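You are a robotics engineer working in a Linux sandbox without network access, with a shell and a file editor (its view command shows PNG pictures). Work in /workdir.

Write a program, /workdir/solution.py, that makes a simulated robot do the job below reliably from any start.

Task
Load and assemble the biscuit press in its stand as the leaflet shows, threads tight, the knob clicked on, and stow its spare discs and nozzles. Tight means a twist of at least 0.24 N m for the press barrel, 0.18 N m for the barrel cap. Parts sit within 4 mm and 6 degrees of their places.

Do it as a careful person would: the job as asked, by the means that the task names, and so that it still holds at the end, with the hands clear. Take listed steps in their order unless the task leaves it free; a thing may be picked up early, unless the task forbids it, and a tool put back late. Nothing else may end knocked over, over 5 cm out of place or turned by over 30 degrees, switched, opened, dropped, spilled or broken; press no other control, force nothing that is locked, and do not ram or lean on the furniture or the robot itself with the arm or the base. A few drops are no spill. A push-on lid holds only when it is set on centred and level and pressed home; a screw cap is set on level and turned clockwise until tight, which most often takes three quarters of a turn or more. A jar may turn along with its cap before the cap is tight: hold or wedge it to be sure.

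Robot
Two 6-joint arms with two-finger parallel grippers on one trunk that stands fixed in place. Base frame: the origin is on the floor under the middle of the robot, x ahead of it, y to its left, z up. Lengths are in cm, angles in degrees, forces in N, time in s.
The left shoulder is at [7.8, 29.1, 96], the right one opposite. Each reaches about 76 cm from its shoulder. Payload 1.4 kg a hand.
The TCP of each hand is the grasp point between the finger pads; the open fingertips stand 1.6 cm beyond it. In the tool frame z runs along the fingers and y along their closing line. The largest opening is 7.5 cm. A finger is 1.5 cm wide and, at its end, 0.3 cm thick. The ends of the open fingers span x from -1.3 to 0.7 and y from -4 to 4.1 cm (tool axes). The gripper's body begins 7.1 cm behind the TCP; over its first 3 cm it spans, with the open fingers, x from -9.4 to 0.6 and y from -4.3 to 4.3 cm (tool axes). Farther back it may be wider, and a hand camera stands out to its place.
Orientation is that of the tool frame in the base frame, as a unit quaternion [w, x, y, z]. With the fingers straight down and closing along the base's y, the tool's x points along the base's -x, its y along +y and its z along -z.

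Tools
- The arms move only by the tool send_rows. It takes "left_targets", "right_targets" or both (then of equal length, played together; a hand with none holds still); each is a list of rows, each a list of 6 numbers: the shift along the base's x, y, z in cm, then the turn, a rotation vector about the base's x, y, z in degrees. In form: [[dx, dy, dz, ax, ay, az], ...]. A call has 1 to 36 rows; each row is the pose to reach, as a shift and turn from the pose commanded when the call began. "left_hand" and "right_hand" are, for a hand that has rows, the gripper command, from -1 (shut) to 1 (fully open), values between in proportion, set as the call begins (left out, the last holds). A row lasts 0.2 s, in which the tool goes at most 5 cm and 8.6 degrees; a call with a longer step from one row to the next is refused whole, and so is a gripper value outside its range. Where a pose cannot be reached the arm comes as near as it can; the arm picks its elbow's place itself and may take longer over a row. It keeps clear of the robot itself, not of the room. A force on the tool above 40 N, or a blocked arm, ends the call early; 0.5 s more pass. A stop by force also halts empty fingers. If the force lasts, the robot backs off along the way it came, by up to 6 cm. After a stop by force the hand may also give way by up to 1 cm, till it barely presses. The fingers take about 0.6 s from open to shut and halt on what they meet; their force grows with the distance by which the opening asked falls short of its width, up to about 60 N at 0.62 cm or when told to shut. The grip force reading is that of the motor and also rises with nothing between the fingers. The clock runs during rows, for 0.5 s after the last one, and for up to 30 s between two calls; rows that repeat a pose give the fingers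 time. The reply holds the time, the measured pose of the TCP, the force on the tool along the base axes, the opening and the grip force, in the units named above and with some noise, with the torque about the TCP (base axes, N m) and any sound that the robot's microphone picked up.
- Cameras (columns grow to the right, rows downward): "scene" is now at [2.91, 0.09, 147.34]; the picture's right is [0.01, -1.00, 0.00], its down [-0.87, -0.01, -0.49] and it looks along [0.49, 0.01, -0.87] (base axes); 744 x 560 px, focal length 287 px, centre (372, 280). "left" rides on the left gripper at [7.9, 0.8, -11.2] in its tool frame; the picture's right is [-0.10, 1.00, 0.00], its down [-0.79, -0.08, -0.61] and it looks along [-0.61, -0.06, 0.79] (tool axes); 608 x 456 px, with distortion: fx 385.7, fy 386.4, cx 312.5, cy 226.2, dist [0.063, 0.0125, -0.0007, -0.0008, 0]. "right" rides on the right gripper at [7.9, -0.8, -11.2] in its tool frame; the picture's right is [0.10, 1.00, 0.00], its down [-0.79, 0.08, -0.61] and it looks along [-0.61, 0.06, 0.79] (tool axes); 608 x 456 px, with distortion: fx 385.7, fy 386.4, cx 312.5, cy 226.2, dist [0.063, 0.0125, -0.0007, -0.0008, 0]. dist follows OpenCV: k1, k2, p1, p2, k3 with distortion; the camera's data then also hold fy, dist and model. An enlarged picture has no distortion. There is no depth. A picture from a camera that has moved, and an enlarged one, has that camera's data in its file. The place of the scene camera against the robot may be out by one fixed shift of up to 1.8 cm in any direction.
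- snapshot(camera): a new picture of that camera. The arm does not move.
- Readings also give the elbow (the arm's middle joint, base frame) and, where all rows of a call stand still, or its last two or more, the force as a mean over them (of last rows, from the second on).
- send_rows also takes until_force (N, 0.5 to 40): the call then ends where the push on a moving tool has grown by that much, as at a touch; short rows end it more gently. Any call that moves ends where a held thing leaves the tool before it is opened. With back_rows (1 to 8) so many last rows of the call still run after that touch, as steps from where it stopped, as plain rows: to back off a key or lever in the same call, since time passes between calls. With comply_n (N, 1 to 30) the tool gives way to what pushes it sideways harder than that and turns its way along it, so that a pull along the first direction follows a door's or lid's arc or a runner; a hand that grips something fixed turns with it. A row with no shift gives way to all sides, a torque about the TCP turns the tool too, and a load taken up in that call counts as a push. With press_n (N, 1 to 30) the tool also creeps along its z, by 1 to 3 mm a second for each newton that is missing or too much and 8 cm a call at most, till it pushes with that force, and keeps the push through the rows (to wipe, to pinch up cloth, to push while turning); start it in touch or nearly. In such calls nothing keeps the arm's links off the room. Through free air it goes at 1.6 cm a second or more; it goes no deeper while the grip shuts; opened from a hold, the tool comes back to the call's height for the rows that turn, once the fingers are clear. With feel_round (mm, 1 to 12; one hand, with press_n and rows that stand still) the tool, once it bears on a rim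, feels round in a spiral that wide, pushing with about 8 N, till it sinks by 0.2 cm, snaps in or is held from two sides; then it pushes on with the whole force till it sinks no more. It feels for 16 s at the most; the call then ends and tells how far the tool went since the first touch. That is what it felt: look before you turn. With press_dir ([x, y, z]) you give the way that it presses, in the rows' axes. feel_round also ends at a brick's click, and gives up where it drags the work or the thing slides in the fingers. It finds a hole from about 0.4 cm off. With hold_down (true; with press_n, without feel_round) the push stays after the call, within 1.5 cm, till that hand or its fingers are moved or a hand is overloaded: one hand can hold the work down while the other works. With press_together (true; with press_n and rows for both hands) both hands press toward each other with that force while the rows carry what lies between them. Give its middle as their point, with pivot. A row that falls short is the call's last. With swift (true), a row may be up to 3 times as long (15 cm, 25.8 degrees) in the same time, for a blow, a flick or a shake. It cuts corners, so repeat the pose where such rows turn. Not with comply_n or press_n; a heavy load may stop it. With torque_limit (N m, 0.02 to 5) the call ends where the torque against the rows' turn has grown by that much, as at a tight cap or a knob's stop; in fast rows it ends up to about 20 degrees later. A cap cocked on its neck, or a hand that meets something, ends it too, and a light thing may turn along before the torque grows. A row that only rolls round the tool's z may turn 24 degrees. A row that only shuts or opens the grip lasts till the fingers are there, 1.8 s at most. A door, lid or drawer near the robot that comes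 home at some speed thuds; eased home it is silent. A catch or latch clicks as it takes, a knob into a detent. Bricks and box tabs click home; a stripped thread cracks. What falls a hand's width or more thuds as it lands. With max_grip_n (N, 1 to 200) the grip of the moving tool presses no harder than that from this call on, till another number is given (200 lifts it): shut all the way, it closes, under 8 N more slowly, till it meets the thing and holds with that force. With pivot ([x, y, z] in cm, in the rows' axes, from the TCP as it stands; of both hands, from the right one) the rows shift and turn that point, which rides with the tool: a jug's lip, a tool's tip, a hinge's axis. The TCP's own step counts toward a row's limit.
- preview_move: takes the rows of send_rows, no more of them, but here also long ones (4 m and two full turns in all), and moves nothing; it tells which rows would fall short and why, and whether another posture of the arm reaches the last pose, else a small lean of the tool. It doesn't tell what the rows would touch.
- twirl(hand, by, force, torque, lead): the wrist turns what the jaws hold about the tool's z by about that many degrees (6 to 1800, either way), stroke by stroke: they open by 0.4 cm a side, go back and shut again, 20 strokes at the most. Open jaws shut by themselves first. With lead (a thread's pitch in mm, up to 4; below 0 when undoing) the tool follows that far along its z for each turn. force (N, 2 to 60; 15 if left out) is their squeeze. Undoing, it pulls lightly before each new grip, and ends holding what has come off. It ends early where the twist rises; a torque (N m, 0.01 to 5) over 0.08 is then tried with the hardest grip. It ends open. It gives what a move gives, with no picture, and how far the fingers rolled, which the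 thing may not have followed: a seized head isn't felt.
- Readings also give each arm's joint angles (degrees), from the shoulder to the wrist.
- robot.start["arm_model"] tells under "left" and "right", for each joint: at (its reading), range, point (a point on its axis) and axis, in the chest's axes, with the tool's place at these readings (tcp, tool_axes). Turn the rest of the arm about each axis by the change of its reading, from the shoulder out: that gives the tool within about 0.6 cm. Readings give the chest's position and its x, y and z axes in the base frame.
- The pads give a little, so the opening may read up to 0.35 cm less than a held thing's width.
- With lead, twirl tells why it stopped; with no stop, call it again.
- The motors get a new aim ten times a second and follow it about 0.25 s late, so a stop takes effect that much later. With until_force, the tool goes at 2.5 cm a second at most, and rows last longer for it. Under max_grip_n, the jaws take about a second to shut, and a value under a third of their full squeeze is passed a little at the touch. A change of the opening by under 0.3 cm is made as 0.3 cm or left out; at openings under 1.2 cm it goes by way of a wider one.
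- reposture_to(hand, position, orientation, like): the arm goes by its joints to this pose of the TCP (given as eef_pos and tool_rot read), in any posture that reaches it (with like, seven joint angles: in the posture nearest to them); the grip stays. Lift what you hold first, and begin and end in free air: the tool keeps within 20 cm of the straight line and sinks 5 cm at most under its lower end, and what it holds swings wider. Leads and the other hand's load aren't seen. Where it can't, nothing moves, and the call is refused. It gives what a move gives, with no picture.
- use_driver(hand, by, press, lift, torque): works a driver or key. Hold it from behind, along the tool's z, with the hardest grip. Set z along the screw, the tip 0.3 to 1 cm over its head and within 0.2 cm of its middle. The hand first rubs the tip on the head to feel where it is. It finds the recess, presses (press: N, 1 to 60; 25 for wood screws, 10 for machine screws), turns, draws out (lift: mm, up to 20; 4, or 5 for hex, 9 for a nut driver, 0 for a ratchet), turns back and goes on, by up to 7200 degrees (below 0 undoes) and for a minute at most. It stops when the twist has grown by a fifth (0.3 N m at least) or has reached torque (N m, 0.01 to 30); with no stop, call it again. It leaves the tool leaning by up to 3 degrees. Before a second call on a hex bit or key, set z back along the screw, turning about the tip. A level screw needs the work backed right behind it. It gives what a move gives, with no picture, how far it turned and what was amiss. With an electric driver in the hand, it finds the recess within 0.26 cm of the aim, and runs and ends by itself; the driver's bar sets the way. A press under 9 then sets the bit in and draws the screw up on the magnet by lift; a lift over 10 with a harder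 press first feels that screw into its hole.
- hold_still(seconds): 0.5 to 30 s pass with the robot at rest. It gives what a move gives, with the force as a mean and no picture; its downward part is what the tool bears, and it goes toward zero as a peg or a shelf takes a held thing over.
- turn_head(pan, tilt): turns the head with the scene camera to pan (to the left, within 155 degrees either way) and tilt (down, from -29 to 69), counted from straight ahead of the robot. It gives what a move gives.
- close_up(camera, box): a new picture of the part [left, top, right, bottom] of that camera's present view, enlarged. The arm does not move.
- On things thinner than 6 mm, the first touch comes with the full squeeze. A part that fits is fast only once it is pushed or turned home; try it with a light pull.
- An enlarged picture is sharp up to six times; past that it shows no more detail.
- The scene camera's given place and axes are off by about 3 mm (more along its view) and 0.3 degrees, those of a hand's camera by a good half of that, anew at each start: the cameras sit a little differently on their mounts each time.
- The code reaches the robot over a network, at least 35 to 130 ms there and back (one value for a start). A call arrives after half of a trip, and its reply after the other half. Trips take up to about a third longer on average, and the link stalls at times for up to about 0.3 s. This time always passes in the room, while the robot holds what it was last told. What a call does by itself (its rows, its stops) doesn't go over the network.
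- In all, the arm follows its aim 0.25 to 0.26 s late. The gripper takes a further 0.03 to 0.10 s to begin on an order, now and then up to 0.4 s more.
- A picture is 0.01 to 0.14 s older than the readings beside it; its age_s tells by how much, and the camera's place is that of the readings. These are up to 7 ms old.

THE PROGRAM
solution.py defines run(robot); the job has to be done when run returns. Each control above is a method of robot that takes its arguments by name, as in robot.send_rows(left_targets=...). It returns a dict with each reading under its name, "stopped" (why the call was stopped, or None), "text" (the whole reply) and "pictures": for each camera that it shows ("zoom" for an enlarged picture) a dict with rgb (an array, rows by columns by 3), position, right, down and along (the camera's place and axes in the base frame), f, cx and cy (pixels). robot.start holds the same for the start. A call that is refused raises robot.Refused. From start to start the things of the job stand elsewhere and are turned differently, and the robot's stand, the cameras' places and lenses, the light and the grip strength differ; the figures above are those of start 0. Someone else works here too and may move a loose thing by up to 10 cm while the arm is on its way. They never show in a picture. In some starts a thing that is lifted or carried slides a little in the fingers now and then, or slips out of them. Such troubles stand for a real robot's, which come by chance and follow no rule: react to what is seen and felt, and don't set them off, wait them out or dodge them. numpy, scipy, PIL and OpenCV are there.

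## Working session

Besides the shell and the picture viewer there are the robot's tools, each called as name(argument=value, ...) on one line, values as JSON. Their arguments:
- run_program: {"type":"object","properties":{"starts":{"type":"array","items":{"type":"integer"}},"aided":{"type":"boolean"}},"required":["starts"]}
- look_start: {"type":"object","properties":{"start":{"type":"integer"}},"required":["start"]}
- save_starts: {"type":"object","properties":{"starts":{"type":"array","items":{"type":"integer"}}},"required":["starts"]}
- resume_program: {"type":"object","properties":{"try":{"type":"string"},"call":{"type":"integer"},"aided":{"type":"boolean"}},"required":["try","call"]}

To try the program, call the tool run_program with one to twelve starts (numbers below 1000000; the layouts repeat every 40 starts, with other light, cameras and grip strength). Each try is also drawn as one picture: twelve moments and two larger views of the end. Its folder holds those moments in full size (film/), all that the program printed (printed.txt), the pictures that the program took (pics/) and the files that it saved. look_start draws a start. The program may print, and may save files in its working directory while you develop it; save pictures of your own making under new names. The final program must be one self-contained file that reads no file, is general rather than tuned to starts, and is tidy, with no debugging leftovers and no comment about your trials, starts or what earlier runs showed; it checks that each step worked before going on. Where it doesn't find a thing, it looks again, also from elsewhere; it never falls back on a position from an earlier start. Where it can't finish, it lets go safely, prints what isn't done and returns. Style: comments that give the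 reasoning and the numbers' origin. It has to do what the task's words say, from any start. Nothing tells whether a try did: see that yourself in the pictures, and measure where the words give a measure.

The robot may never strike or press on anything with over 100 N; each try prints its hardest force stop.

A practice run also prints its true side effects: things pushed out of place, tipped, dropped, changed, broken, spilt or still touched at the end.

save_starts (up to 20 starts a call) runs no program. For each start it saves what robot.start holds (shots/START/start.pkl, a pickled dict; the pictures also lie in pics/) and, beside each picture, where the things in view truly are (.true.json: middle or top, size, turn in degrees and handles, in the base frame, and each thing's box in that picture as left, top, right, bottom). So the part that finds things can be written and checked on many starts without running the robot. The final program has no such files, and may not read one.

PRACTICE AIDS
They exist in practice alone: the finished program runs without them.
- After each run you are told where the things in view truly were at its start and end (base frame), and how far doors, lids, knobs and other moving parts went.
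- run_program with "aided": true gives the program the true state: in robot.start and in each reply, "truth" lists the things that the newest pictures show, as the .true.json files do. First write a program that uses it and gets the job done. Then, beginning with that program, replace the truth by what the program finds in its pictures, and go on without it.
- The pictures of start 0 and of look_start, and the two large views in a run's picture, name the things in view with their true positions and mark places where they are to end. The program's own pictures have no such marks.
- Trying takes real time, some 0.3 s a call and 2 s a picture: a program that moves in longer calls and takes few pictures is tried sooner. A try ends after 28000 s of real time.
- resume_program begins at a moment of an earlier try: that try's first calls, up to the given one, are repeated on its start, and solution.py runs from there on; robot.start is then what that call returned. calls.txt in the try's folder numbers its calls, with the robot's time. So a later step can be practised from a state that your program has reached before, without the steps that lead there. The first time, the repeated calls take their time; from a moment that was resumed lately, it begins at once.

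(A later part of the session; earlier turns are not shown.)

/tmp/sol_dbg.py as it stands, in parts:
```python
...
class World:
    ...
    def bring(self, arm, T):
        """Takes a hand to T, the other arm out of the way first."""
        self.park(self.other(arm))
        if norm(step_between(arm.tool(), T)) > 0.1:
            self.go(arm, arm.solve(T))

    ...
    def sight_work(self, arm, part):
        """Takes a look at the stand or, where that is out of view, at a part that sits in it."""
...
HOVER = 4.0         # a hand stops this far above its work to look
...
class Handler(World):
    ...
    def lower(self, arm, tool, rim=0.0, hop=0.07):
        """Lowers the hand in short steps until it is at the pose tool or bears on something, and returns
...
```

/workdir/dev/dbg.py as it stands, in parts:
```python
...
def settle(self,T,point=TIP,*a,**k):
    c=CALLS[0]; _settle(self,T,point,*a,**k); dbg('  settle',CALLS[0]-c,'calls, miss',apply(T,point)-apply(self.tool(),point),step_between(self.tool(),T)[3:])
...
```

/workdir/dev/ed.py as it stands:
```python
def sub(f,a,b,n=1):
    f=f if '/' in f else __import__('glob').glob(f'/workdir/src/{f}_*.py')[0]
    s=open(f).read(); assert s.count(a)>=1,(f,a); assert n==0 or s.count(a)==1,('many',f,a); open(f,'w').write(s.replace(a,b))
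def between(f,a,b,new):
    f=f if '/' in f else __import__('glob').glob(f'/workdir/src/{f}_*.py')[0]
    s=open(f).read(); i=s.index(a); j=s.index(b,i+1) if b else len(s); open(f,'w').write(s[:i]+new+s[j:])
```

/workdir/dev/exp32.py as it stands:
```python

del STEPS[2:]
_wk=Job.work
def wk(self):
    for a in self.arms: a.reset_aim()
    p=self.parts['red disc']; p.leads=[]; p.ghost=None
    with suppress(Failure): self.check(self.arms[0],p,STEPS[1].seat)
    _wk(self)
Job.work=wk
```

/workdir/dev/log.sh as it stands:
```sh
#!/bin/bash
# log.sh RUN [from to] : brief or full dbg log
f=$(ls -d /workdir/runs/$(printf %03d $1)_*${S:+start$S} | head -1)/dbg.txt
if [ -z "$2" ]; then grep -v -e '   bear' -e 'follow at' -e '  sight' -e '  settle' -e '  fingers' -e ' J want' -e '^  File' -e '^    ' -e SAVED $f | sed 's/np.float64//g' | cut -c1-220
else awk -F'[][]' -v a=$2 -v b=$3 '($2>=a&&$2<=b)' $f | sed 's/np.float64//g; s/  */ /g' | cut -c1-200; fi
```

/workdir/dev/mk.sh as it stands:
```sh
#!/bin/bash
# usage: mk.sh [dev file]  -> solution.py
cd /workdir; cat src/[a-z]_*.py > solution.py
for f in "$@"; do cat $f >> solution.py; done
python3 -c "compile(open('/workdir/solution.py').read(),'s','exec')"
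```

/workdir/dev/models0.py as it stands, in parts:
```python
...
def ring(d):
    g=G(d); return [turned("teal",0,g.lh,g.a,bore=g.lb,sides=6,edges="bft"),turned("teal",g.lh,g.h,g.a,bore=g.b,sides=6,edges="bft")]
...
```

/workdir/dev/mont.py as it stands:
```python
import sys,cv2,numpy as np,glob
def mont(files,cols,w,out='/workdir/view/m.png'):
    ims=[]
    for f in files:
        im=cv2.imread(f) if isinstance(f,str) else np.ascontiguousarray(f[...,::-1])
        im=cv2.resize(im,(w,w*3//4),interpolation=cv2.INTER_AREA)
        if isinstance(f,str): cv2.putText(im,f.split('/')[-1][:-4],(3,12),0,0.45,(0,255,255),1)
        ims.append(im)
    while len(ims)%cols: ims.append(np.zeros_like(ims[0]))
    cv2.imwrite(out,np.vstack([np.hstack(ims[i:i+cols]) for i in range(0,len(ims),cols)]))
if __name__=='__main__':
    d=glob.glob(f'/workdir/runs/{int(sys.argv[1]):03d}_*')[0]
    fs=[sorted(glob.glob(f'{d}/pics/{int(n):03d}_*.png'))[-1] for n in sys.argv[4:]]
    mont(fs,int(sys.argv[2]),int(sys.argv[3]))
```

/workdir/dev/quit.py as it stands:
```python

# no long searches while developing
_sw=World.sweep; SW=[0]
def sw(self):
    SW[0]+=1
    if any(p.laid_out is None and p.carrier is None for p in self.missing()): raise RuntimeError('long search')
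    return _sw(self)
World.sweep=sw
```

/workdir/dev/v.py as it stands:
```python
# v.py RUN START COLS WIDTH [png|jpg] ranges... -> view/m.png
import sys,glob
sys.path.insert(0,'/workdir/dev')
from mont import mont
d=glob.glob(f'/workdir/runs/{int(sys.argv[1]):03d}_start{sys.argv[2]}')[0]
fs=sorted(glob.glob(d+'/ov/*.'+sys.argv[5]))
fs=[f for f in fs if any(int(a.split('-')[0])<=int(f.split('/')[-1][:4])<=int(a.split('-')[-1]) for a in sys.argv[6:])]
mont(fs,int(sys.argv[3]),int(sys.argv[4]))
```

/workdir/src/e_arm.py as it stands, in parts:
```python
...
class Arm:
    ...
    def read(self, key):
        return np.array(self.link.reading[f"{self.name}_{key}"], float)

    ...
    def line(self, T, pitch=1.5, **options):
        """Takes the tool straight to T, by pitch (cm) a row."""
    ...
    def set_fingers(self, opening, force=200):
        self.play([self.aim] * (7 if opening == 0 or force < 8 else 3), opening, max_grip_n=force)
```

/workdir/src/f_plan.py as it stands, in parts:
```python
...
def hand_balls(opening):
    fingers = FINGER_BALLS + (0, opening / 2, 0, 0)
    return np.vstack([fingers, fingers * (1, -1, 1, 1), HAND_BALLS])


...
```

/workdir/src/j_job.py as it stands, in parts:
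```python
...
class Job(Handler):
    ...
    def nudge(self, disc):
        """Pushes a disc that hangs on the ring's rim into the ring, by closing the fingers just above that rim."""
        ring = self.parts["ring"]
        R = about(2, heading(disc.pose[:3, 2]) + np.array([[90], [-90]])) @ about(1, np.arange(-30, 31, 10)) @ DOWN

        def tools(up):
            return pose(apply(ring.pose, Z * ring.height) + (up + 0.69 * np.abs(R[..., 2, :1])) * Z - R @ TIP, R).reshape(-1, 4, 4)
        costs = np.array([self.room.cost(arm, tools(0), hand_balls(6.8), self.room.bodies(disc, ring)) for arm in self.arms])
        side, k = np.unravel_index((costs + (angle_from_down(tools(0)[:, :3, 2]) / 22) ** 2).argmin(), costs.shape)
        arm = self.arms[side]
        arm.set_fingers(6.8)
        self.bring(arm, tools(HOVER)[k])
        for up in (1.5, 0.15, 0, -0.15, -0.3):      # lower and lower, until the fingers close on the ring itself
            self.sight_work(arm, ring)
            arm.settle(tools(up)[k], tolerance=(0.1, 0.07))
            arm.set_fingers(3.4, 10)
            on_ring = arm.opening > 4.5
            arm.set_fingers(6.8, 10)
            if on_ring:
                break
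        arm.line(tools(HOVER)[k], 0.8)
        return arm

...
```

View /workdir/view/m.png

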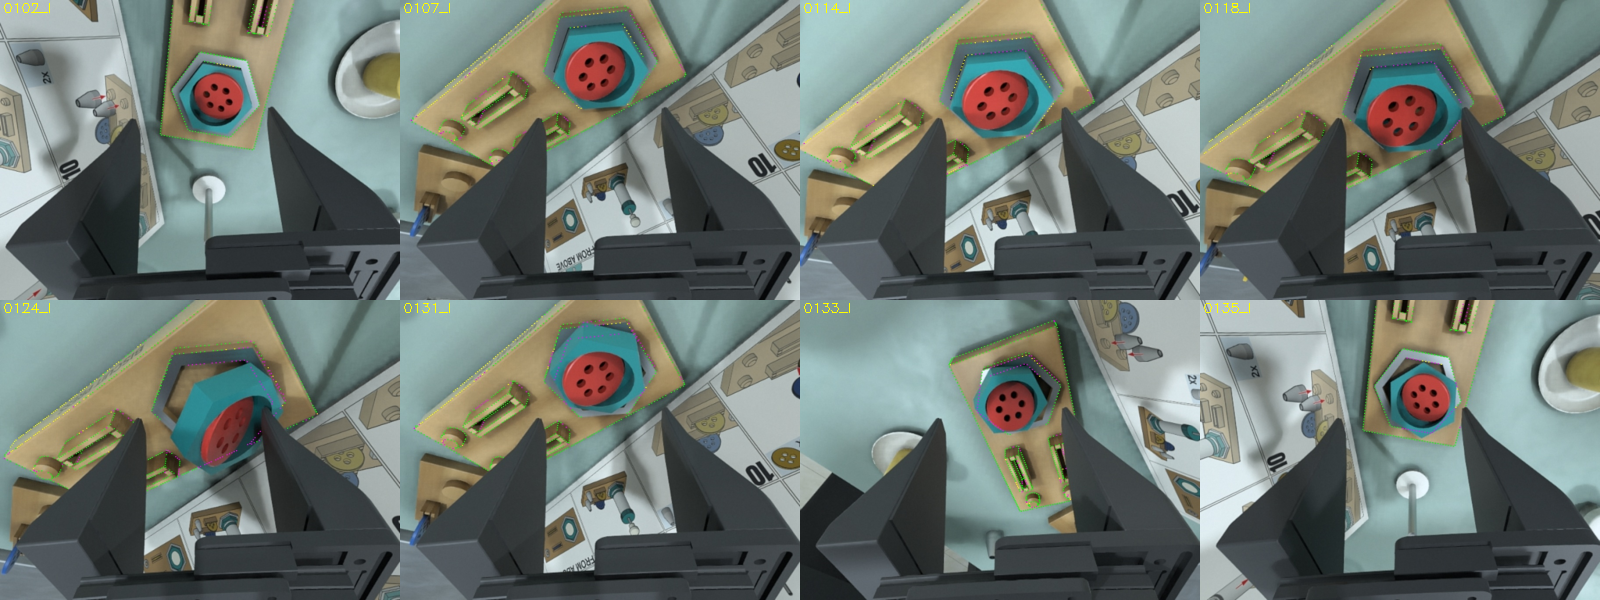

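```bash
cd /workdir; python3 - <<'E'
exec(open('/workdir/dev/ed.py').read())
between('j','''        arm.set_fingers(6.8)
        self.bring(arm, tools(HOVER)[k])''','''        arm.line(tools(HOVER)[k], 0.8)''','''        arm.set_fingers(5)
        self.bring(arm, tools(HOVER)[k])
        for up in (1.5, 0.9):
            self.sight_work(arm, ring)
            arm.settle(tools(up)[k], tolerance=(0.07, 0.2))
        self.lower(arm, tools(-0.15)[k])
        arm.set_fingers(3.2, 10)
''')
sub('j','tools(0), hand_balls(6.8)','tools(0), hand_balls(5)')
sub('j','''"""Pushes a disc that hangs on the ring's rim into the ring, by closing the fingers just above that rim."""''','''"""Brings a disc that hangs on the ring's rim into the ring: the fingertips come down on that rim, or on
        the disc's edge, and wipe inward. They rise without opening, or they would hook the ring."""''')
E
grep -n -A24 'def nudge' src/j_job.py; dev/mk.sh dev/dbg.py dev/exp11.py dev/exp32.py dev/quit.py
```

```text
335:    def nudge(self, disc):
336-        """Brings a disc that hangs on the ring's rim into the ring: the fingertips come down on that rim, or on
337-        the disc's edge, and wipe inward. They rise without opening, or they would hook the ring."""
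338-        ring = self.parts["ring"]
339-        R = about(2, heading(disc.pose[:3, 2]) + np.array([[90], [-90]])) @ about(1, np.arange(-30, 31, 10)) @ DOWN
340-
341-        def tools(up):
342-            return pose(apply(ring.pose, Z * ring.height) + (up + 0.69 * np.abs(R[..., 2, :1])) * Z - R @ TIP, R).reshape(-1, 4, 4)
343-        costs = np.array([self.room.cost(arm, tools(0), hand_balls(5), self.room.bodies(disc, ring)) for arm in self.arms])
344-        side, k = np.unravel_index((costs + (angle_from_down(tools(0)[:, :3, 2]) / 22) ** 2).argmin(), costs.shape)
345-        arm = self.arms[side]
346-        arm.set_fingers(5)
347-        self.bring(arm, tools(HOVER)[k])
348-        for up in (1.5, 0.9):
349-            self.sight_work(arm, ring)
350-            arm.settle(tools(up)[k], tolerance=(0.07, 0.2))
351-        self.lower(arm, tools(-0.15)[k])
352-        arm.set_fingers(3.2, 10)
353-        arm.line(tools(HOVER)[k], 0.8)
354-        return arm
355-
356-    def back_off(self, arm):
357-        """Lifts a hand until it is clear of all things."""
358-        for _ in range(4):
359-            if self.room.clearance(arm, arm.joints[None], self.balls(arm), self.room.bodies())[0] < 2:
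```

resume_program(try="073_start66", call=128, aided=true)

```text
start 66: the program ran to its end; ended at 401 s after 75 calls; force stops 0; side effects: none; picture: runs/083_start66/film.png
truly, at the start (base frame, cm): press stand middle [49.1, 4.1, 74.9], turned -105.0 degrees; six-sided end ring middle [47.8, 42.8, 73.8], turned -13.0 degrees; pattern disc middle [47.5, -12.8, 75.4], turned -80.0 degrees; pattern disc middle [50.8, -19.6, 76.4], turned -80.0 degrees; pattern disc middle [46.5, -20.4, 76.4], turned -80.0 degrees; chilled dough roll middle [35.3, 9.5, 75.9], turned 89.0 degrees; plunger middle [52.3, 20.6, 77.6], turned -29.0 degrees; piping nozzle middle [36.4, -16.1, 74.9], turned -113.0 degrees; piping nozzle middle [33.7, -9.3, 74.9], turned 46.0 degrees; press barrel middle [64.7, 33.2, 75.3], turned 140.0 degrees; barrel cap middle [40.9, 31.4, 73.7], turned 162.0 degrees; plunger knob middle [31.8, 26.3, 74.4], turned 84.0 degrees; saucer middle [35.3, 9.5, 73.6], turned 89.0 degrees; drying block middle [48.2, -16.5, 74.4], turned -80.0 degrees; pineapple biscuit middle [32.4, 53.6, 74.5], turned -70.0 degrees; leaflet middle [67.9, 4.0, 86.3], turned -90.0 degrees
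truly, at the end (base frame, cm): press stand middle [49.2, 4.2, 74.9], turned -106.0 degrees; six-sided end ring middle [50.8, 9.8, 76.0], turned -106.0 degrees; pattern disc middle [50.9, 9.8, 75.8], turned -15.0 degrees; pattern disc middle [50.8, -19.6, 76.4], turned -80.0 degrees; pattern disc middle [46.5, -20.4, 76.4], turned -80.0 degrees; chilled dough roll middle [35.3, 9.5, 75.9], turned 89.0 degrees; plunger middle [52.3, 20.6, 77.6], turned -29.0 degrees; piping nozzle middle [36.4, -16.1, 74.9], turned -113.0 degrees; piping nozzle middle [33.7, -9.3, 74.9], turned 46.0 degrees; press barrel middle [64.7, 33.2, 75.3], turned 140.0 degrees; barrel cap middle [40.9, 31.4, 73.7], turned 162.0 degrees; plunger knob middle [31.8, 26.3, 74.4], turned 84.0 degrees; pineapple biscuit middle [32.4, 53.6, 74.5], turned -70.0 degrees; pineapple biscuit middle [32.4, 59.5, 74.5], turned -110.0 degrees; pineapple biscuit middle [38.2, 53.6, 74.5], turned 170.0 degrees; biscuit sheet middle [35.3, 59.5, 73.4], turned -90.0 degrees
At the red disc: the red disc is not seen in its place.
The press is assembled.
```

```bash
cd /workdir; dev/log.sh 83 0 400 | grep -v -e 'J want' -e sight | cut -c1-140 | head -40
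```

```text
[98] seated? red disc (array([-0.25, -0.23, 0.67]), (20.9)) [0.35]
[100] seated? red disc (array([-0.23, -0.17, 0.58]), (21.1)) [0.29]
[102] seated? red disc (array([-0.24, -0.22, 0.67]), (20.9)) [0.33]
[104] find_missing [] 0.0s
[105] fingers 5 -> 5.0 0.1
[109] settle 2 calls, miss [-0.02 -0.05 -0.17] [-0.07 0.09 0.4 ]
[118] settle 8 calls, miss [-0.14 0.05 0.08] [-0.05 0.36 -0.02]
[119] follow at [51.1 9.72 78.69] miss [ 0.01 0.04 -0.08 -0.08 0.16 0.08] F [-1.1 1. 0.2]
[120] follow at [51.08 9.8 78.52] miss [ 0.03 -0.03 -0.13 -0.09 -0.05 -0.01] F [-0.8 0.7 -0.9]
[121] follow at [50.98 9.84 78.22] miss [ 0.13 -0.08 -0. -0.13 -0.15 -0.01] F [-1.7 0.5 -0.5]
[122] follow at [51.28 9.83 78.14] miss [-0.16 -0.07 -0.3 -0.06 0.58 -0.13] F [-0.6 0.7 0.4]
[123] follow at [51.39 9.62 78.15] miss [-0.27 0.14 -0.56 0.12 0.5 -0. ] F [ 0.8 -1. 1.8]
[123] lower 0.20963449840439807 0.0s
[124] fingers 3.2 -> 3.15 0.1
[126] seated? red disc (array([-0.23, -0.15, 0.63]), (20.9)) [0.36]
[128] fingers 7.5 -> 7.5 0.0
[129] seated? red disc (array([-0.19, -0.19, 0.54]), (21.1)) [0.26]
[131] seated? red disc (array([-0.17, -0.19, 0.57]), (21.0)) [0.34]
[131] PRINT At the red disc: the red disc is not seen in its place.
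[138] fallen red disc 3s [((0.74), (0.74), [51.0, 9.6, 77.8], 153), ((0.68), (0.68), [51.8, 9.7, 76.8], 99), ((0.67), (0.67), [50.3, 9.5, 78
[138] fallen red disc 2s [((0.74), (0.74), [51.8, 9.8, 76.8], 98), ((0.71), (0.71), [51.0, 9.6, 77.8], 153), ((0.7), (0.7), [50.5, 9.5, 78.5
[138] fallen red disc 3s [((0.53), (0.7), [51.6, 9.5, 76.7], 92), ((0.48), (0.51), [51.3, 9.1, 76.5], 55), ((0.45), (0.71), [51.8, 10.0, 76.
[138] fallen red disc 3s [((0.72), (0.72), [51.1, 9.6, 77.7], 154), ((0.7), (0.7), [50.9, 9.6, 77.9], 27), ((0.69), (0.69), [51.7, 9.8, 76.9
[138] look_round {'stand': [50, 4, 76], 'drying': [49, -17, 76], 'saucer': [36, 10, 75], 'cap': [42, 32, 75], 'barrel': [65, 33, 77], 'dough
[141] seated? red disc (array([-0.18, -0.17, 0.54]), (20.9)) [0.24]
[143] seated? red disc (array([-0.17, -0.19, 0.57]), (21.0)) [0.34]
[144] seated? ring (array([ 0.03, -0.02, 0.33]), (2.1)) 
[146] find_missing [] 0.0s
[147] fingers 5 -> 5.0 0.0
[153] settle 4 calls, miss [ 0.02 -0.07 -0.06] [ 0.66 -0.06 -0.31]
[158] settle 4 calls, miss [ 0.06 0.03 -0.17] [ 0.03 -0.21 -0.35]
[159] follow at [50.61 10.1 78.32] miss [ 0.6 -0.28 0.54 -0.56 -1.17 -0.02] F [-1.8 1. -0.7]
[160] follow at [50.7 10.1 78.15] miss [ 0.51 -0.27 -0.15 -0.66 -1.16 -0.03] F [-2. 2. 0.5]
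[161] follow at [51.07 9.94 78.23] miss [ 0.17 -0.13 -0.4 -0.37 -0.43 0.11] F [ 1. -0.8 1. ]
[162] follow at [51.09 10.02 78.19] miss [ 0.15 -0.2 -0.6 -0.35 -0.45 -0.09] F [-0.6 0.2 5. ]
[162] lower 0.2499737412231866 0.0s
[163] fingers 3.2 -> 3.19 0.0
[165] seated? red disc (array([0.08, 0.06, 0.21]), (0.0)) [0.33]
[165] DONE red disc t=393 n disc[50.9, 9.8, 75.8]y-15t0 n disc[50.8, -19.6, 76.4]y-80t93 n disc[46.5, -20.4, 76.4]y-80t93
[165] SAVED red disc
```

```bash
cd /workdir; python3 - <<'E'
exec(open('/workdir/dev/ed.py').read())
sub('j','''        arm.set_fingers(5)
        self.bring(arm, tools(HOVER)[k])
        for up in (1.5, 0.9):
            self.sight_work(arm, ring)
            arm.settle(tools(up)[k], tolerance=(0.07, 0.2))
        self.lower(arm, tools(-0.15)[k])
''','''        arm.set_fingers(5.3)
        self.bring(arm, tools(HOVER)[k])
        for up in (1.5, 0.8):
            self.sight_work(arm, ring)
            arm.settle(tools(up)[k], tolerance=(0.1, 0.2))
        arm.line(tools(-0.3)[k], 0.25)
''')
sub('j','tools(0), hand_balls(5)','tools(0), hand_balls(5.3)')
E
dev/mk.sh dev/dbg.py dev/exp11.py dev/exp32.py dev/quit.py
```

```text
(no output)
```

resume_program(try="073_start66", call=128, aided=true)

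```text
start 66: the program ran to its end; ended at 308 s after 27 calls; force stops 0; side effects: none; picture: runs/084_start66/film.png
truly, at the start (base frame, cm): press stand middle [49.1, 4.1, 74.9], turned -105.0 degrees; six-sided end ring middle [47.8, 42.8, 73.8], turned -13.0 degrees; pattern disc middle [47.5, -12.8, 75.4], turned -80.0 degrees; pattern disc middle [50.8, -19.6, 76.4], turned -80.0 degrees; pattern disc middle [46.5, -20.4, 76.4], turned -80.0 degrees; chilled dough roll middle [35.3, 9.5, 75.9], turned 89.0 degrees; plunger middle [52.3, 20.6, 77.6], turned -29.0 degrees; piping nozzle middle [36.4, -16.1, 74.9], turned -113.0 degrees; piping nozzle middle [33.7, -9.3, 74.9], turned 46.0 degrees; press barrel middle [64.7, 33.2, 75.3], turned 140.0 degrees; barrel cap middle [40.9, 31.4, 73.7], turned 162.0 degrees; plunger knob middle [31.8, 26.3, 74.4], turned 84.0 degrees; saucer middle [35.3, 9.5, 73.6], turned 89.0 degrees; drying block middle [48.2, -16.5, 74.4], turned -80.0 degrees; pineapple biscuit middle [32.4, 53.6, 74.5], turned -70.0 degrees; leaflet middle [67.9, 4.0, 86.3], turned -90.0 degrees
truly, at the end (base frame, cm): press stand middle [49.1, 4.1, 74.9], turned -105.0 degrees; six-sided end ring middle [50.6, 9.6, 76.0], turned -105.0 degrees; pattern disc middle [50.6, 9.8, 75.8], turned -23.0 degrees; pattern disc middle [50.8, -19.6, 76.4], turned -80.0 degrees; pattern disc middle [46.5, -20.4, 76.4], turned -80.0 degrees; chilled dough roll middle [35.3, 9.5, 75.9], turned 89.0 degrees; plunger middle [52.3, 20.6, 77.6], turned -29.0 degrees; piping nozzle middle [36.4, -16.1, 74.9], turned -113.0 degrees; piping nozzle middle [33.7, -9.3, 74.9], turned 46.0 degrees; press barrel middle [64.7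, 33.2, 75.3], turned 140.0 degrees; barrel cap middle [40.9, 31.4, 73.7], turned 162.0 degrees; plunger knob middle [31.8, 26.3, 74.4], turned 84.0 degrees; pineapple biscuit middle [32.4, 53.6, 74.5], turned -70.0 degrees; pineapple biscuit middle [32.4, 59.5, 74.5], turned -110.0 degrees; pineapple biscuit middle [38.2, 53.6, 74.5], turned 170.0 degrees; biscuit sheet middle [35.3, 59.5, 73.4], turned -90.0 degrees
The press is assembled.
```

```bash
cd /workdir; dev/log.sh 84 0 400 | grep -v -e 'J want' -e sight -e fallen | cut -c1-140 | head -40
```

```text
[98] seated? red disc (array([-0.25, -0.23, 0.67]), (20.9)) [0.35]
[100] seated? red disc (array([-0.23, -0.18, 0.58]), (21.1)) [0.29]
[102] seated? red disc (array([-0.24, -0.23, 0.66]), (20.9)) [0.34]
[104] find_missing [] 0.0s
[105] fingers 5.3 -> 5.3 0.1
[111] settle 4 calls, miss [ 0.02 -0.06 -0.04] [-0.86 0.14 0.02]
[113] settle 1 calls, miss [-0.07 -0.05 0.12] [-0.25 -0.12 -0.11]
[115] fingers 3.2 -> 3.1 0.1
[117] seated? red disc (array([-0.04, 0.02, 0.12]), (0.3)) [0.33]
[117] DONE red disc t=301 n disc[50.6, 9.8, 75.8]y-23t0 n disc[50.8, -19.6, 76.4]y-80t93 n disc[46.5, -20.4, 76.4]y-80t93
[117] SAVED red disc
[120] PRINT The press is assembled.
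[120] TIMES {'reposture_to': [4.0, 1.0], 'snapshot': [6.0, 4.0], 'send_rows': [15.0, 18.0]} cpu 2 wall 26
```

```bash
cd /workdir; rm -rf /tmp/src_085; cp -r src /tmp/src_085; dev/mk.sh dev/dbg.py dev/exp11.py dev/quit.py; df -h /workdir | tail -1
```

```text
/dev/vda        252G   11G   72G  13% /
```

run_program(starts=[41,46,66,67], aided=true)

```text
start 41: the program ran to its end; ended at 1512 s after 765 calls; force stops 0; side effects: none; picture: runs/085_start41/film.png
truly, at the start (base frame, cm): press stand middle [49.5, -2.2, 74.9], turned -102.0 degrees; six-sided end ring middle [32.3, 18.6, 73.8], turned -115.0 degrees; pattern disc middle [39.7, -21.3, 75.4], turned -76.0 degrees; pattern disc middle [43.5, -27.9, 76.4], turned -76.0 degrees; pattern disc middle [39.2, -28.9, 76.4], turned -76.0 degrees; chilled dough roll middle [32.7, 5.4, 75.9], turned 81.0 degrees; plunger middle [48.5, 17.3, 77.6], turned 163.0 degrees; piping nozzle middle [33.2, -9.8, 74.9], turned 10.0 degrees; piping nozzle middle [39.3, -8.5, 74.9], turned 8.0 degrees; press barrel middle [55.5, 27.6, 75.3], turned 157.0 degrees; barrel cap middle [41.2, 34.6, 73.7], turned 164.0 degrees; plunger knob middle [33.1, 27.9, 74.4], turned 79.0 degrees; drying block middle [40.6, -25.0, 74.4], turned -76.0 degrees; saucer middle [32.7, 5.4, 73.6], turned 81.0 degrees; leaflet middle [67.9, -1.0, 86.3], turned -90.0 degrees
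truly, at the end (base frame, cm): press stand middle [48.8, -2.0, 74.9], turned -108.0 degrees; six-sided end ring middle [50.5, 3.5, 76.0], turned -170.0 degrees; pattern disc middle [50.5, 3.5, 75.8], turned -150.0 degrees; pattern disc middle [45.8, -3.8, 77.4], turned -111.0 degrees; pattern disc middle [50.2, -4.9, 77.4], turned -105.0 degrees; chilled dough roll middle [50.6, 3.5, 78.5], turned 129.0 degrees; plunger middle [50.5, 3.6, 85.6], turned 155.0 degrees; piping nozzle middle [48.5, -10.7, 77.1], turned -18.0 degrees; piping nozzle middle [43.9, -9.1, 77.1], turned -1.0 degrees; press barrel middle [50.5, 3.5, 81.0], turned 173.0 degrees; barrel cap middle [50.5, 3.5, 85.8], turned 93.0 degrees; plunger knob middle [50.5, 3.6, 90.5], turned -39.0 degrees; pineapple biscuit middle [32.4, 48.6, 74.5], turned -70.0 degrees; pineapple biscuit middle [32.4, 54.5, 74.5], turned -110.0 degrees; pineapple biscuit middle [38.2, 48.6, 74.5], turned 170.0 degrees; pineapple biscuit middle [32.4, 60.4, 74.5], turned -150.0 degrees
The press is assembled.

start 46: the program ran to its end; ended at 1224 s after 581 calls; force stops 0; side effects: none; picture: runs/085_start46/film.png
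truly, at the start (base frame, cm): press stand middle [49.6, 11.9, 74.9], turned -92.0 degrees; six-sided end ring middle [41.5, 34.6, 73.8], turned 179.0 degrees; pattern disc middle [43.9, -3.7, 75.4], turned -90.0 degrees; pattern disc middle [45.9, -11.0, 76.4], turned -90.0 degrees; pattern disc middle [41.5, -11.0, 76.4], turned -90.0 degrees; chilled dough roll middle [32.5, 8.6, 75.9], turned 115.0 degrees; plunger middle [31.6, 42.1, 77.6], turned -155.0 degrees; piping nozzle middle [49.6, -17.3, 74.9], turned -178.0 degrees; piping nozzle middle [54.1, -22.0, 74.9], turned -37.0 degrees; press barrel middle [41.0, 45.8, 75.3], turned 105.0 degrees; barrel cap middle [50.5, 33.2, 73.7], turned -45.0 degrees; plunger knob middle [59.3, 38.9, 74.4], turned -77.0 degrees; saucer middle [32.5, 8.6, 73.6], turned 115.0 degrees; pineapple biscuit middle [32.4, 58.6, 74.5], turned -70.0 degrees; pineapple biscuit middle [38.2, 58.6, 74.5], turned 170.0 degrees; drying block middle [43.8, -7.5, 74.4], turned -90.0 degrees
truly, at the end (base frame, cm): press stand middle [49.6, 11.9, 74.9], turned -92.0 degrees; six-sided end ring middle [49.9, 17.7, 76.0], turned 145.0 degrees; pattern disc middle [50.0, 17.6, 75.8], turned -55.0 degrees; pattern disc middle [47.3, 9.6, 77.4], turned -95.0 degrees; pattern disc middle [51.8, 9.4, 77.4], turned -88.0 degrees; chilled dough roll middle [50.0, 17.8, 78.5], turned 121.0 degrees; plunger middle [49.9, 17.7, 85.6], turned -157.0 degrees; piping nozzle middle [47.0, 3.7, 77.1], turned -130.0 degrees; piping nozzle middle [51.8, 3.5, 77.1], turned 10.0 degrees; press barrel middle [49.9, 17.7, 81.0], turned -140.0 degrees; barrel cap middle [49.9, 17.7, 85.8], turned -59.0 degrees; plunger knob middle [49.9, 17.7, 90.5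], turned -104.0 degrees; pineapple biscuit middle [33.2, 58.9, 74.5], turned -71.0 degrees; pineapple biscuit middle [38.2, 58.6, 74.5], turned 170.0 degrees; pineapple biscuit middle [32.4, 64.5, 74.5], turned -110.0 degrees; biscuit sheet middle [35.3, 64.5, 73.4], turned -90.0 degrees
The press is assembled.

start 66: the program ran to its end; ended at 438 s after 189 calls; force stops 0; side effects: none; picture: runs/085_start66/film.png
truly, at the start (base frame, cm): press stand middle [49.1, 4.1, 74.9], turned -105.0 degrees; six-sided end ring middle [47.8, 42.8, 73.8], turned -13.0 degrees; pattern disc middle [47.5, -12.8, 75.4], turned -80.0 degrees; pattern disc middle [50.8, -19.6, 76.4], turned -80.0 degrees; pattern disc middle [46.5, -20.4, 76.4], turned -80.0 degrees; chilled dough roll middle [35.3, 9.5, 75.9], turned 89.0 degrees; plunger middle [52.3, 20.6, 77.6], turned -29.0 degrees; piping nozzle middle [36.4, -16.1, 74.9], turned -113.0 degrees; piping nozzle middle [33.7, -9.3, 74.9], turned 46.0 degrees; press barrel middle [64.7, 33.2, 75.3], turned 140.0 degrees; barrel cap middle [40.9, 31.4, 73.7], turned 162.0 degrees; plunger knob middle [31.8, 26.3, 74.4], turned 84.0 degrees; saucer middle [35.3, 9.5, 73.6], turned 89.0 degrees; drying block middle [48.2, -16.5, 74.4], turned -80.0 degrees; pineapple biscuit middle [32.4, 53.6, 74.5], turned -70.0 degrees; leaflet middle [67.9, 4.0, 86.3], turned -90.0 degrees
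truly, at the end (base frame, cm): press stand middle [49.1, 4.1, 74.9], turned -105.0 degrees; six-sided end ring middle [50.7, 9.7, 76.0], turned -105.0 degrees; pattern disc middle [47.5, -12.8, 75.4], turned -80.0 degrees; pattern disc middle [50.8, -19.6, 76.4], turned -80.0 degrees; pattern disc middle [46.5, -20.4, 76.4], turned -80.0 degrees; chilled dough roll middle [35.3, 9.5, 75.9], turned 89.0 degrees; plunger middle [40.0, 23.0, 74.2], turned -1.0 degrees; piping nozzle middle [36.4, -16.1, 74.9], turned -113.0 degrees; piping nozzle middle [33.7, -9.3, 74.9], turned 46.0 degrees; barrel cap middle [40.9, 31.4, 73.7], turned 162.0 degrees; plunger knob middle [31.8, 26.3, 74.4], turned 84.0 degrees; saucer middle [35.3, 9.5, 73.6], turned 89.0 degrees; leaflet middle [67.9, 4.0, 86.3], turned -90.0 degrees; drying block middle [48.2, -16.5, 74.4], turned -80.0 degrees
At the ring: the left arm was stopped: stopped in row 20 (left hand): the held thing left the tool; the commanded pose is now the measured one.

start 67: the program ran to its end; ended at 1366 s after 677 calls; force stops 0; side effects: none; picture: runs/085_start67/film.png
truly, at the start (base frame, cm): press stand middle [48.8, -7.6, 74.9], turned -86.0 degrees; six-sided end ring middle [43.2, 25.3, 73.8], turned -153.0 degrees; pattern disc middle [41.6, -24.5, 75.4], turned -89.0 degrees; pattern disc middle [43.8, -31.7, 76.4], turned -89.0 degrees; pattern disc middle [39.4, -31.8, 76.4], turned -89.0 degrees; chilled dough roll middle [36.7, -2.2, 75.9], turned 85.0 degrees; plunger middle [53.8, 30.3, 77.6], turned -90.0 degrees; piping nozzle middle [35.8, -17.8, 74.9], turned 177.0 degrees; piping nozzle middle [54.1, -29.3, 74.9], turned 45.0 degrees; press barrel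 middle [31.8, 22.0, 75.3], turned 43.0 degrees; barrel cap middle [50.3, 11.8, 73.7], turned -176.0 degrees; plunger knob middle [30.0, 6.5, 74.4], turned 92.0 degrees; saucer middle [36.7, -2.2, 73.6], turned 85.0 degrees; drying block middle [41.6, -28.3, 74.4], turned -89.0 degrees; pineapple biscuit middle [38.2, 43.6, 74.5], turned 170.0 degrees; pineapple biscuit middle [32.4, 43.6, 74.5], turned -70.0 degrees
truly, at the end (base frame, cm): press stand middle [42.0, -5.7, 74.9], turned -144.0 degrees; six-sided end ring middle [46.6, -2.2, 76.0], turned 156.0 degrees; pattern disc middle [46.6, -2.3, 75.8], turned -102.0 degrees; pattern disc middle [38.6, -5.3, 77.4], turned 31.0 degrees; pattern disc middle [41.2, -9.1, 77.4], turned -142.0 degrees; chilled dough roll middle [46.7, -2.2, 78.5], turned 105.0 degrees; plunger middle [46.6, -2.2, 85.6], turned -140.0 degrees; piping nozzle middle [36.7, -12.6, 77.1], turned -178.0 degrees; piping nozzle middle [33.9, -8.7, 77.1], turned 92.0 degrees; press barrel middle [46.6, -2.2, 81.0], turned 145.0 degrees; barrel cap middle [46.6, -2.2, 85.8], turned -167.0 degrees; plunger knob middle [46.6, -2.2, 90.5], turned 35.0 degrees; pineapple biscuit middle [32.4, 49.5, 74.5], turned -110.0 degrees; pineapple biscuit middle [32.4, 43.6, 74.5], turned -70.0 degrees; pineapple biscuit middle [32.4, 55.4, 74.5], turned -150.0 degrees; biscuit sheet middle [35.3, 49.5, 73.4], turned -90.0 degrees
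At the barrel: the barrel is not seen in its place.
The press is assembled.
```

```bash
cd /workdir; S=67 dev/log.sh 85 | grep -v -e find_missing -e 'lower' -e pulse | cut -c1-190 | head -50; echo; S=66 dev/log.sh 85 | cut -c1-230 | head -60; grep -c leant runs/085_*/dbg.txt
```

```text
[19] {'stand': [48.6, -8.3, 75.4], 'drying block': [41.5, -29.1, 74.9], 'saucer': [36.6, -2.9, 74.0], 'ring': [43.2, 24.6, 74.3], 'cap': [50.3, 11.0, 74.2], 'barrel': [31.8, 21.3, 75.5], 'do
[30] take ('left', (1.1), 'tilt', (15.0)) 0.4s
[46] gauge ring True sc 0.65 load [-5.71  0.02  2.27] d ring[48.5, -1.8, 76.0]y-146t1
[49] seated? ring (array([ 0.01, -0.06,  0.03]), (1.1)) 
[49] DONE ring t=102 d ring[48.5, -1.8, 76.0]y-146t0
[64] take ('right', (0.0), 'tilt', (0.0)) 0.5s
[81] gauge red disc True sc 0.59 load [-5.73  0.16  4.27] n disc[48.5, -1.8, 77.3]y-45t1 n disc[43.8, -31.7, 76.4]y-89t93 n disc[39.4, -31.8, 76.4]y-89t93
[92] seated? red disc (array([0.01, 0.02, 0.05]), (0.5)) [0.31]
[92] DONE red disc t=174 n disc[48.4, -1.8, 75.8]y-45t0 n disc[43.8, -31.7, 76.4]y-89t93 n disc[39.4, -31.8, 76.4]y-89t93
[131] take ('right', (0.0), 'tilt', (0.0)) 7.4s
[145] gauge barrel True sc 0.34 load [-5.73  0.02  4.95] d ring[48.5, -1.7, 76.0]y-146t0 barrel[48.4, -1.8, 83.1]y-143t1 el cap[50.3, 11.8, 73.7]y-176t0
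[157] gauge barrel True sc 0.33 load [-5.8  -0.03  3.91] d ring[48.4, -1.8, 76.4]y-147t1 barrel[48.4, -1.7, 82.0]y-143t1 el cap[50.3, 11.8, 73.7]y-176t0
[163] seated? barrel (array([ 0.19, -0.08, -0.16]), (1.1)) 
[163] turning_range ('right', (15.000000000427692), 180.0) 0.1s
[175] stroke (180.0, (0.0)) 0.1s
[182] stroke (180.0, (0.01999999999999999)) 0.1s
[192] stroke (180.0, (0.009999999999999995)) 0.1s
[200] stroke (180.0, (-0.0050000000000000044)) 0.1s
[210] stroke (180.0, (0.01999999999999999)) 0.0s
[218] stroke (180.0, (0.024999999999999994)) 0.1s
[224] TEXT send_rows stopped in row 26 (right hand): the torque grew by the amount asked; the commanded pose is now the measured one ["right joints allow a turn about the tool's z of: [140.0
[227] stroke ((75.27436313793302), (0.5700000000000001)) 0.1s
[237] PRINT At the barrel: the barrel is not seen in its place.
[244]   fallen barrel 7s [((0.49), (0.49), [47.5, -2.5, 79.9], 7), ((0.32), (0.4), [46.7, -3.1, 80.7], 6), ((0.18), (0.18), [45.1, -3.3, 79.1], 142)]
[244]   fallen barrel 9s [((0.23), (0.39), [48.0, -3.4, 79.1], 5), ((0.13), (0.16), [51.5, 57.1, 79.0], 139), ((0.13), (0.28), [57.0, 44.6, 78.8], 42)]
[244]   fallen barrel 9s [((0.51), (0.51), [47.5, -2.7, 79.9], 6), ((0.3), (0.34), [46.7, -3.6, 81.1], 8), ((0.18), (0.31), [58.1, -18.3, 79.8], 138)]
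[244]   fallen barrel 9s [((0.1), (0.14), [56.9, 44.5, 79.0], 41), ((0.1), (0.15), [43.2, -2.1, 82.2], 37), ((0.08), (0.09), [70.8, 47.2, 78.9], 122)]
[244] look_round {'stand': [43, -8, 75], 'drying': [41, -29, 75], 'saucer': [36, -2, 74], 'cap': [50, 11, 74], 'barrel': [47, -3, 80], 'dough': [36, -2, 76], 'plunge': [54, 30, 78], 'knob': 
[247] seated? barrel (array([ 0.12, -0.06, -0.75]), (2.2)) 
[249] seated? barrel (array([-0.01,  0.05, -0.64]), (0.5)) 
[251] turning_range ('right', (7.500000000870506), 180.0) 0.1s
[261] TEXT send_rows stopped in row 7 (right hand): the torque grew by the amount asked; the commanded pose is now the measured one ["right joints allow a turn about the tool's z of: [60.0, 
[264] stroke ((20.58746605249587), (0.6599999999999999)) 0.1s
[269] seated? barrel (array([ 0.12, -0.08, -0.19]), (1.2)) 
[269] DONE barrel t=602 barrel[46.7, -2.3, 81.0]y143t0 el cap[50.3, 11.8, 73.7]y-176t0
[281] take ('right', (0.2), 'tilt', (8.0)) 0.8s
[297] gauge dough True sc 0.60 load [-5.92  0.25 10.95] h roll[46.9, -2.3, 86.5]y101t2
[300] seated? dough (array([0., 0., 0.]), (0.0)) 
[300] DONE dough t=652 h roll[46.9, -2.4, 78.5]y101t0
[319] take ('left', (1.5), 'tilt', (23.0)) 0.6s
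[368] seated? plunger (array([0.04, 0.07, 0.  ]), (0.2)) 
[368] DONE plunger t=769 lunger[46.8, -2.2, 85.6]y-145t0 r knob[30.0, 6.5, 74.4]y92t0
[379] take ('left', (2.2), 'tilt', (23.0)) 0.5s
[406] seated? cap (array([-0.05,  0.01,  0.16]), (1.6)) 
[406] turning_range ('right', (7.500000000870506), 180.0) 0.1s
[418] stroke (180.0, (0.039999999999999994)) 0.1s
[426] stroke (180.0, (0.0)) 0.1s
[433] stroke (180.0, (-0.009999999999999995)) 0.1s
[440] stroke (180.0, (0.015000000000000013)) 0.1s
[449] stroke (180.0, (0.07)) 0.1s

[19] {'stand': [49.6, 4.3, 76.0], 'drying block': [48.6, -16.6, 75.5], 'saucer': [35.8, 9.6, 74.7], 'ring': [48.6, 43.1, 75.0], 'cap': [41.6, 31.7, 74.9], 'barrel': [65.2, 33.2, 76.7], 'dough': [35.8, 9.6, 77.0], 'plunge
[21] find_missing [] 0.0s
[30] take ('left', (0.4), 'tilt', (0.0)) 0.4s
[31] TEXT send_rows stopped in row 20 (left hand): the held thing left the tool; the commanded pose is now the measured one ["left joints allow a turn about the tool's z of: [20.0, -50.0]", 'stopped in row 20 (left hand)
[32] PRINT At the ring: the left arm was stopped: stopped in row 20 (left hand): the held thing left the tool; the commanded pose is now the measured one.
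[40]   fallen ring 21s [((0.01), (0.16), [62.8, -32.2, 77.4], 92), ((0.0), (0.0), [65.6, -32.8, 77.8], 100), ((0.0), (0.0), [65.1, -32.1, 77.6], 90)]
[40]   fallen ring 16s [((0.73), (0.73), [50.4, 22.7, 76.2], 159), ((0.73), (0.73), [50.4, 22.7, 76.1], 159), ((0.56), (0.56), [49.9, 22.6, 76.7], 88)]
[40]   fallen ring 26s [((0.07), (0.08), [62.4, -30.9, 77.7], 121)]
[40]   fallen ring 31s [((0.73), (0.73), [50.4, 22.7, 76.2], 159), ((0.73), (0.73), [50.3, 22.7, 76.2], 159), ((0.53), (0.53), [49.5, 22.4, 77.3], 89)]
[40] look_round {'stand': [50, 4, 76], 'drying': [49, -17, 76], 'saucer': [36, 10, 75], 'ring': [50, 23, 76], 'cap': [42, 32, 75], 'barrel': [65, 33, 77], 'dough': [36, 10, 77], 'plunge': None, 'knob': [32, 27, 76], 'red
[45]   fallen ring 24s [((0.34), (0.72), [50.1, 22.8, 76.3], 159), ((0.34), (0.72), [50.1, 22.8, 76.3], 159), ((0.34), (0.72), [50.1, 22.8, 76.3], 159)]
[49] SEEK ring [[58.0, 16.0, 76.0], [50.0, 23.0, 76.0]] -> ([49.9, 22.5, 76.2], 'tilt', 159, 'hd', 164) 25s d ring[49.7, 22.6, 75.1]y155t159
[115] find_missing ['plunger'] 31.3s
[153] lower 0.1093256584823763 0.0s
[168] take ('left', (0.3), 'tilt', (0.0)) 2.3s
[181] lower 0.006854528540003457 0.1s
[182] gauge ring True sc 0.60 load [-5.8   0.02  2.27] d ring[50.7, 9.7, 76.1]y-105t1
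[185] seated? ring (array([ 0.04, -0.  ,  0.03]), (1.1)) 
[185] DONE ring t=436 d ring[50.7, 9.7, 76.0]y-105t0
[187] Traceback (most recent call last):
RuntimeError: long search

[187] TIMES {'reposture_to': [9.0, 12.0], 'send_rows': [118.0, 194.0], 'turn_head': [1.0, 1.0], 'snapshot': [51.0, 39.0], 'close_up': [8.0, 6.0]} cpu 154 wall 424
runs/085_start41/dbg.txt:0
runs/085_start46/dbg.txt:0
runs/085_start66/dbg.txt:0
runs/085_start67/dbg.txt:0
```

```bash
cd /workdir; S=67 dev/log.sh 85 163 269 | grep -e bear -e 'sight stand' -e stroke -e TEXT -e 'sight barrel' | cut -c1-150; S=67 dev/log.sh 85 | grep -e DONE -e stroke | tail -14 | cut -c1-150; python3 dev/v.py 85 67 4 400 jpg 212-237
```

```text
[163] sight stand True sc 0.74 0.74/0.74 col 0.90 seen 96 cam [-0.02 -0.05 0.03 -0.03 0.04 -0.03] body [ 0.02 0.04 -0. -0. -0. 0.05]
[163] sight barrel True sc 0.27 0.27/0.27 col 0.46 seen 63 cam [-0. 0. 0. -0. -0. 0.] body [ 0.03 0. -0.16 0.54 1.02 -0.13]
[166] sight stand True sc 0.76 0.76/0.76 col 0.87 seen 26 cam [-0.18 -0.15 -0.14 0.03 0.05 0.03] body [ 0.1 0.07 0. -0. 0. -0.19]
[170] sight stand True sc 0.74 0.74/0.74 col 0.85 seen 48 cam [ 0.05 0.01 0.07 0.2 0.08 -0.04] body [-0.02 -0.04 -0. -0. -0. 0.11]
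[175] bear 12.0 z 85.21 lag 0.17 F [-3.7 -2. 9.5] M [0.19 0. 0.07]
[175] stroke (180.0, (0.0)) 0.1s
[179] sight stand True sc 0.71 0.71/0.71 col 0.85 seen 41 cam [-0.05 0.01 -0.01 0.05 0. -0. ] body [ 0.07 -0.04 0. -0. 0. -0.07]
[182] bear 12.0 z 85.45 lag 0.21 F [-3.9 -3.7 10.3] M [ 0.19 -0.03 0.09]
[182] stroke (180.0, (0.01999999999999999)) 0.1s
[186] sight stand True sc 0.78 0.78/0.78 col 0.86 seen 41 cam [ 0. -0.04 -0.05 0.01 0.08 -0.02] body [ 0.02 0.05 0. 0. -0. 0.04]
[192] bear 12.0 z 85.4 lag 0.53 F [-4. -3. 9.3] M [0.11 0.03 0.08]
[192] stroke (180.0, (0.009999999999999995)) 0.1s
[196] sight stand True sc 0.73 0.73/0.73 col 0.86 seen 39 cam [ 0.05 0.01 0.05 0.1 -0.02 0.01] body [-0.1 -0.07 -0. -0. -0. -0.02]
[200] bear 12.0 z 85.17 lag 0.19 F [-3.1 -3.8 10.4] M [0.18 0.09 0.07]
[200] stroke (180.0, (-0.0050000000000000044)) 0.1s
[204] sight stand True sc 0.75 0.75/0.75 col 0.84 seen 40 cam [ 0.01 -0. 0.02 0.08 -0.01 -0.01] body [-0.02 -0.03 -0. -0. 0. -0.01]
[210] bear 12.0 z 85.2 lag 0.1 F [-2.2 -2.6 10.6] M [ 0.14 -0.12 0.09]
[210] stroke (180.0, (0.01999999999999999)) 0.0s
[214] sight stand True sc 0.73 0.73/0.73 col 0.87 seen 41 cam [-0.02 -0.01 -0.01 -0.02 0.03 -0.03] body [ 0.05 0.03 0. 0. -0. 0.1 ]
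[218] bear 12.0 z 85.3 lag 0.57 F [-2.7 -2.4 10.8] M [0.17 0.01 0.1 ]
[218] stroke (180.0, (0.024999999999999994)) 0.1s
[222] sight stand True sc 0.73 0.73/0.73 col 0.87 seen 43 cam [-0.01 -0.01 -0.06 -0.04 0.04 0. ] body [ 0.03 0.04 0. 0. -0. -0.03]
[224] TEXT send_rows stopped in row 26 (right hand): the torque grew by the amount asked; the commanded pose is now the measured one ["right joints al
[226] bear 12.0 z 85.58 lag 1.79 F [3. 0.5 8.7] M [0.18 0.11 0.4 ]
[227] bear 12.0 z 85.61 lag 3.64 F [1.8 0.6 8.5] M [0.16 0.12 0.65]
[227] stroke ((75.27436313793302), (0.5700000000000001)) 0.1s
[232] sight stand False sc 0.04 0.04/0.04 col 0.27 seen 58 cam [ 0.12 -0. 0.01 -0.01 -0.08 -0.04] body [-0.06 0. -0. -0. -0. 0.14]
[235] sight stand False sc 0.03 0.03/0.03 col 0.25 seen 152 cam [ 0.24 0. -0.07 -0.03 -0.34 0.04] body [-0.12 0. 0. 0. -0. 0.09]
[237] sight stand False sc 0.02 0.02/0.03 col 0.27 seen 155 cam [ 0.13 0.08 -0.04 0.2 -0.11 0.19] body [-0.06 -0.04 0. -0. -0. -0.18]
[245] sight stand False sc 0.00 0.00/0.00 col 0.60 seen 0 cam [0. 0. 0. 0. 0. 0.] body [0. 0. 0. 0. 0. 0.]
[247] sight stand True sc 0.72 0.72/0.72 col 0.91 seen 212 cam [ 0.01 0.09 -0.02 -0.27 0.17 -0.03] body [ 0.01 -0.01 0. 0. -0. 0.02]
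[247] sight barrel True sc 0.32 0.32/0.25 col 0.52 seen 58 cam [-0.05 0.02 0.02 0.05 -0.02 0.04] body [ 0.34 -0.3 -0.74 -1.59 -1.45 -0.03]
[249] sight stand True sc 0.82 0.82/0.82 col 0.90 seen 139 cam [-0.09 0.15 -0.11 -0.73 -0.3 -0.09] body [0.01 0.01 0. 0. 0. 0.13]
[249] sight barrel True sc 0.43 0.43/0.43 col 0.48 seen 35 cam [-0.01 -0.02 0.03 0.05 -0.03 -0. ] body [-0.05 -0.01 -0.64 -0.4 0.25 -0.09]
[254] sight stand True sc 0.73 0.73/0.73 col 0.90 seen 151 cam [ 0.18 -0.13 -0.08 -0.01 0.39 0.03] body [-0.04 0.05 0. -0. -0. 0.05]
[259] sight stand True sc 0.71 0.71/0.71 col 0.90 seen 155 cam [ 0.11 0.01 -0.09 -0.02 0.24 0.02] body [-0.03 0. 0. 0. -0. -0. ]
[261] TEXT send_rows stopped in row 7 (right hand): the torque grew by the amount asked; the commanded pose is now the measured one ["right joints all
[263] bear 12.0 z 85.29 lag 0.58 F [-1. -1.2 11.7] M [ 0.06 -0.16 0.19]
[264] bear 12.0 z 85.29 lag 3.85 F [-4.3 -1.7 10.4] M [-0.05 0.05 0.73]
[264] stroke ((20.58746605249587), (0.6599999999999999)) 0.1s
[269] sight stand True sc 0.72 0.72/0.72 col 0.89 seen 152 cam [-0.02 0.06 -0.04 0.06 0.02 -0.12] body [ 0.01 -0.06 0. 0. -0. 0.18]
[269] sight barrel True sc 0.28 0.28/0.25 col 0.47 seen 59 cam [-0. -0. 0.01 -0. -0.01 -0. ] body [-0.02 0.03 -0.18 0.75 0.94 0.02]
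[368] DONE plunger t=769 lunger[46.8, -2.2, 85.6]y-145t0 r knob[30.0, 6.5, 74.4]y92t0
[418] stroke (180.0, (0.039999999999999994)) 0.1s
[426] stroke (180.0, (0.0)) 0.1s
[433] stroke (180.0, (-0.009999999999999995)) 0.1s
[440] stroke (180.0, (0.015000000000000013)) 0.1s
[449] stroke (180.0, (0.07)) 0.1s
[458] stroke (180.0, (0.28)) 0.1s
[467] stroke (10.0, (0.43000000000000005)) 0.0s
[473] DONE cap t=1031 el cap[46.7, -2.3, 85.8]y-170t0
[550] DONE knob t=1165 r knob[46.6, -2.2, 90.5]y35t0
[584] DONE blue disc t=1221 n disc[46.6, -2.3, 75.8]y-102t0 n disc[44.0, -31.5, 76.4]y-88t94 n disc[41.2, -9.1, 77.4]y-143t92
[618] DONE yellow disc t=1276 n disc[46.6, -2.3, 75.8]y-102t0 n disc[38.7, -5.3, 77.4]y31t95 n disc[41.2, -9.1, 77.4]y-143t93
[643] DONE first nozzle t=1314 nozzle[36.7, -12.6, 77.1]y-178t0 nozzle[54.1, -29.3, 74.9]y45t0
[671] DONE second nozzle t=1357 nozzle[36.7, -12.6, 77.1]y-178t0 nozzle[33.9, -8.7, 77.1]y92t0
```

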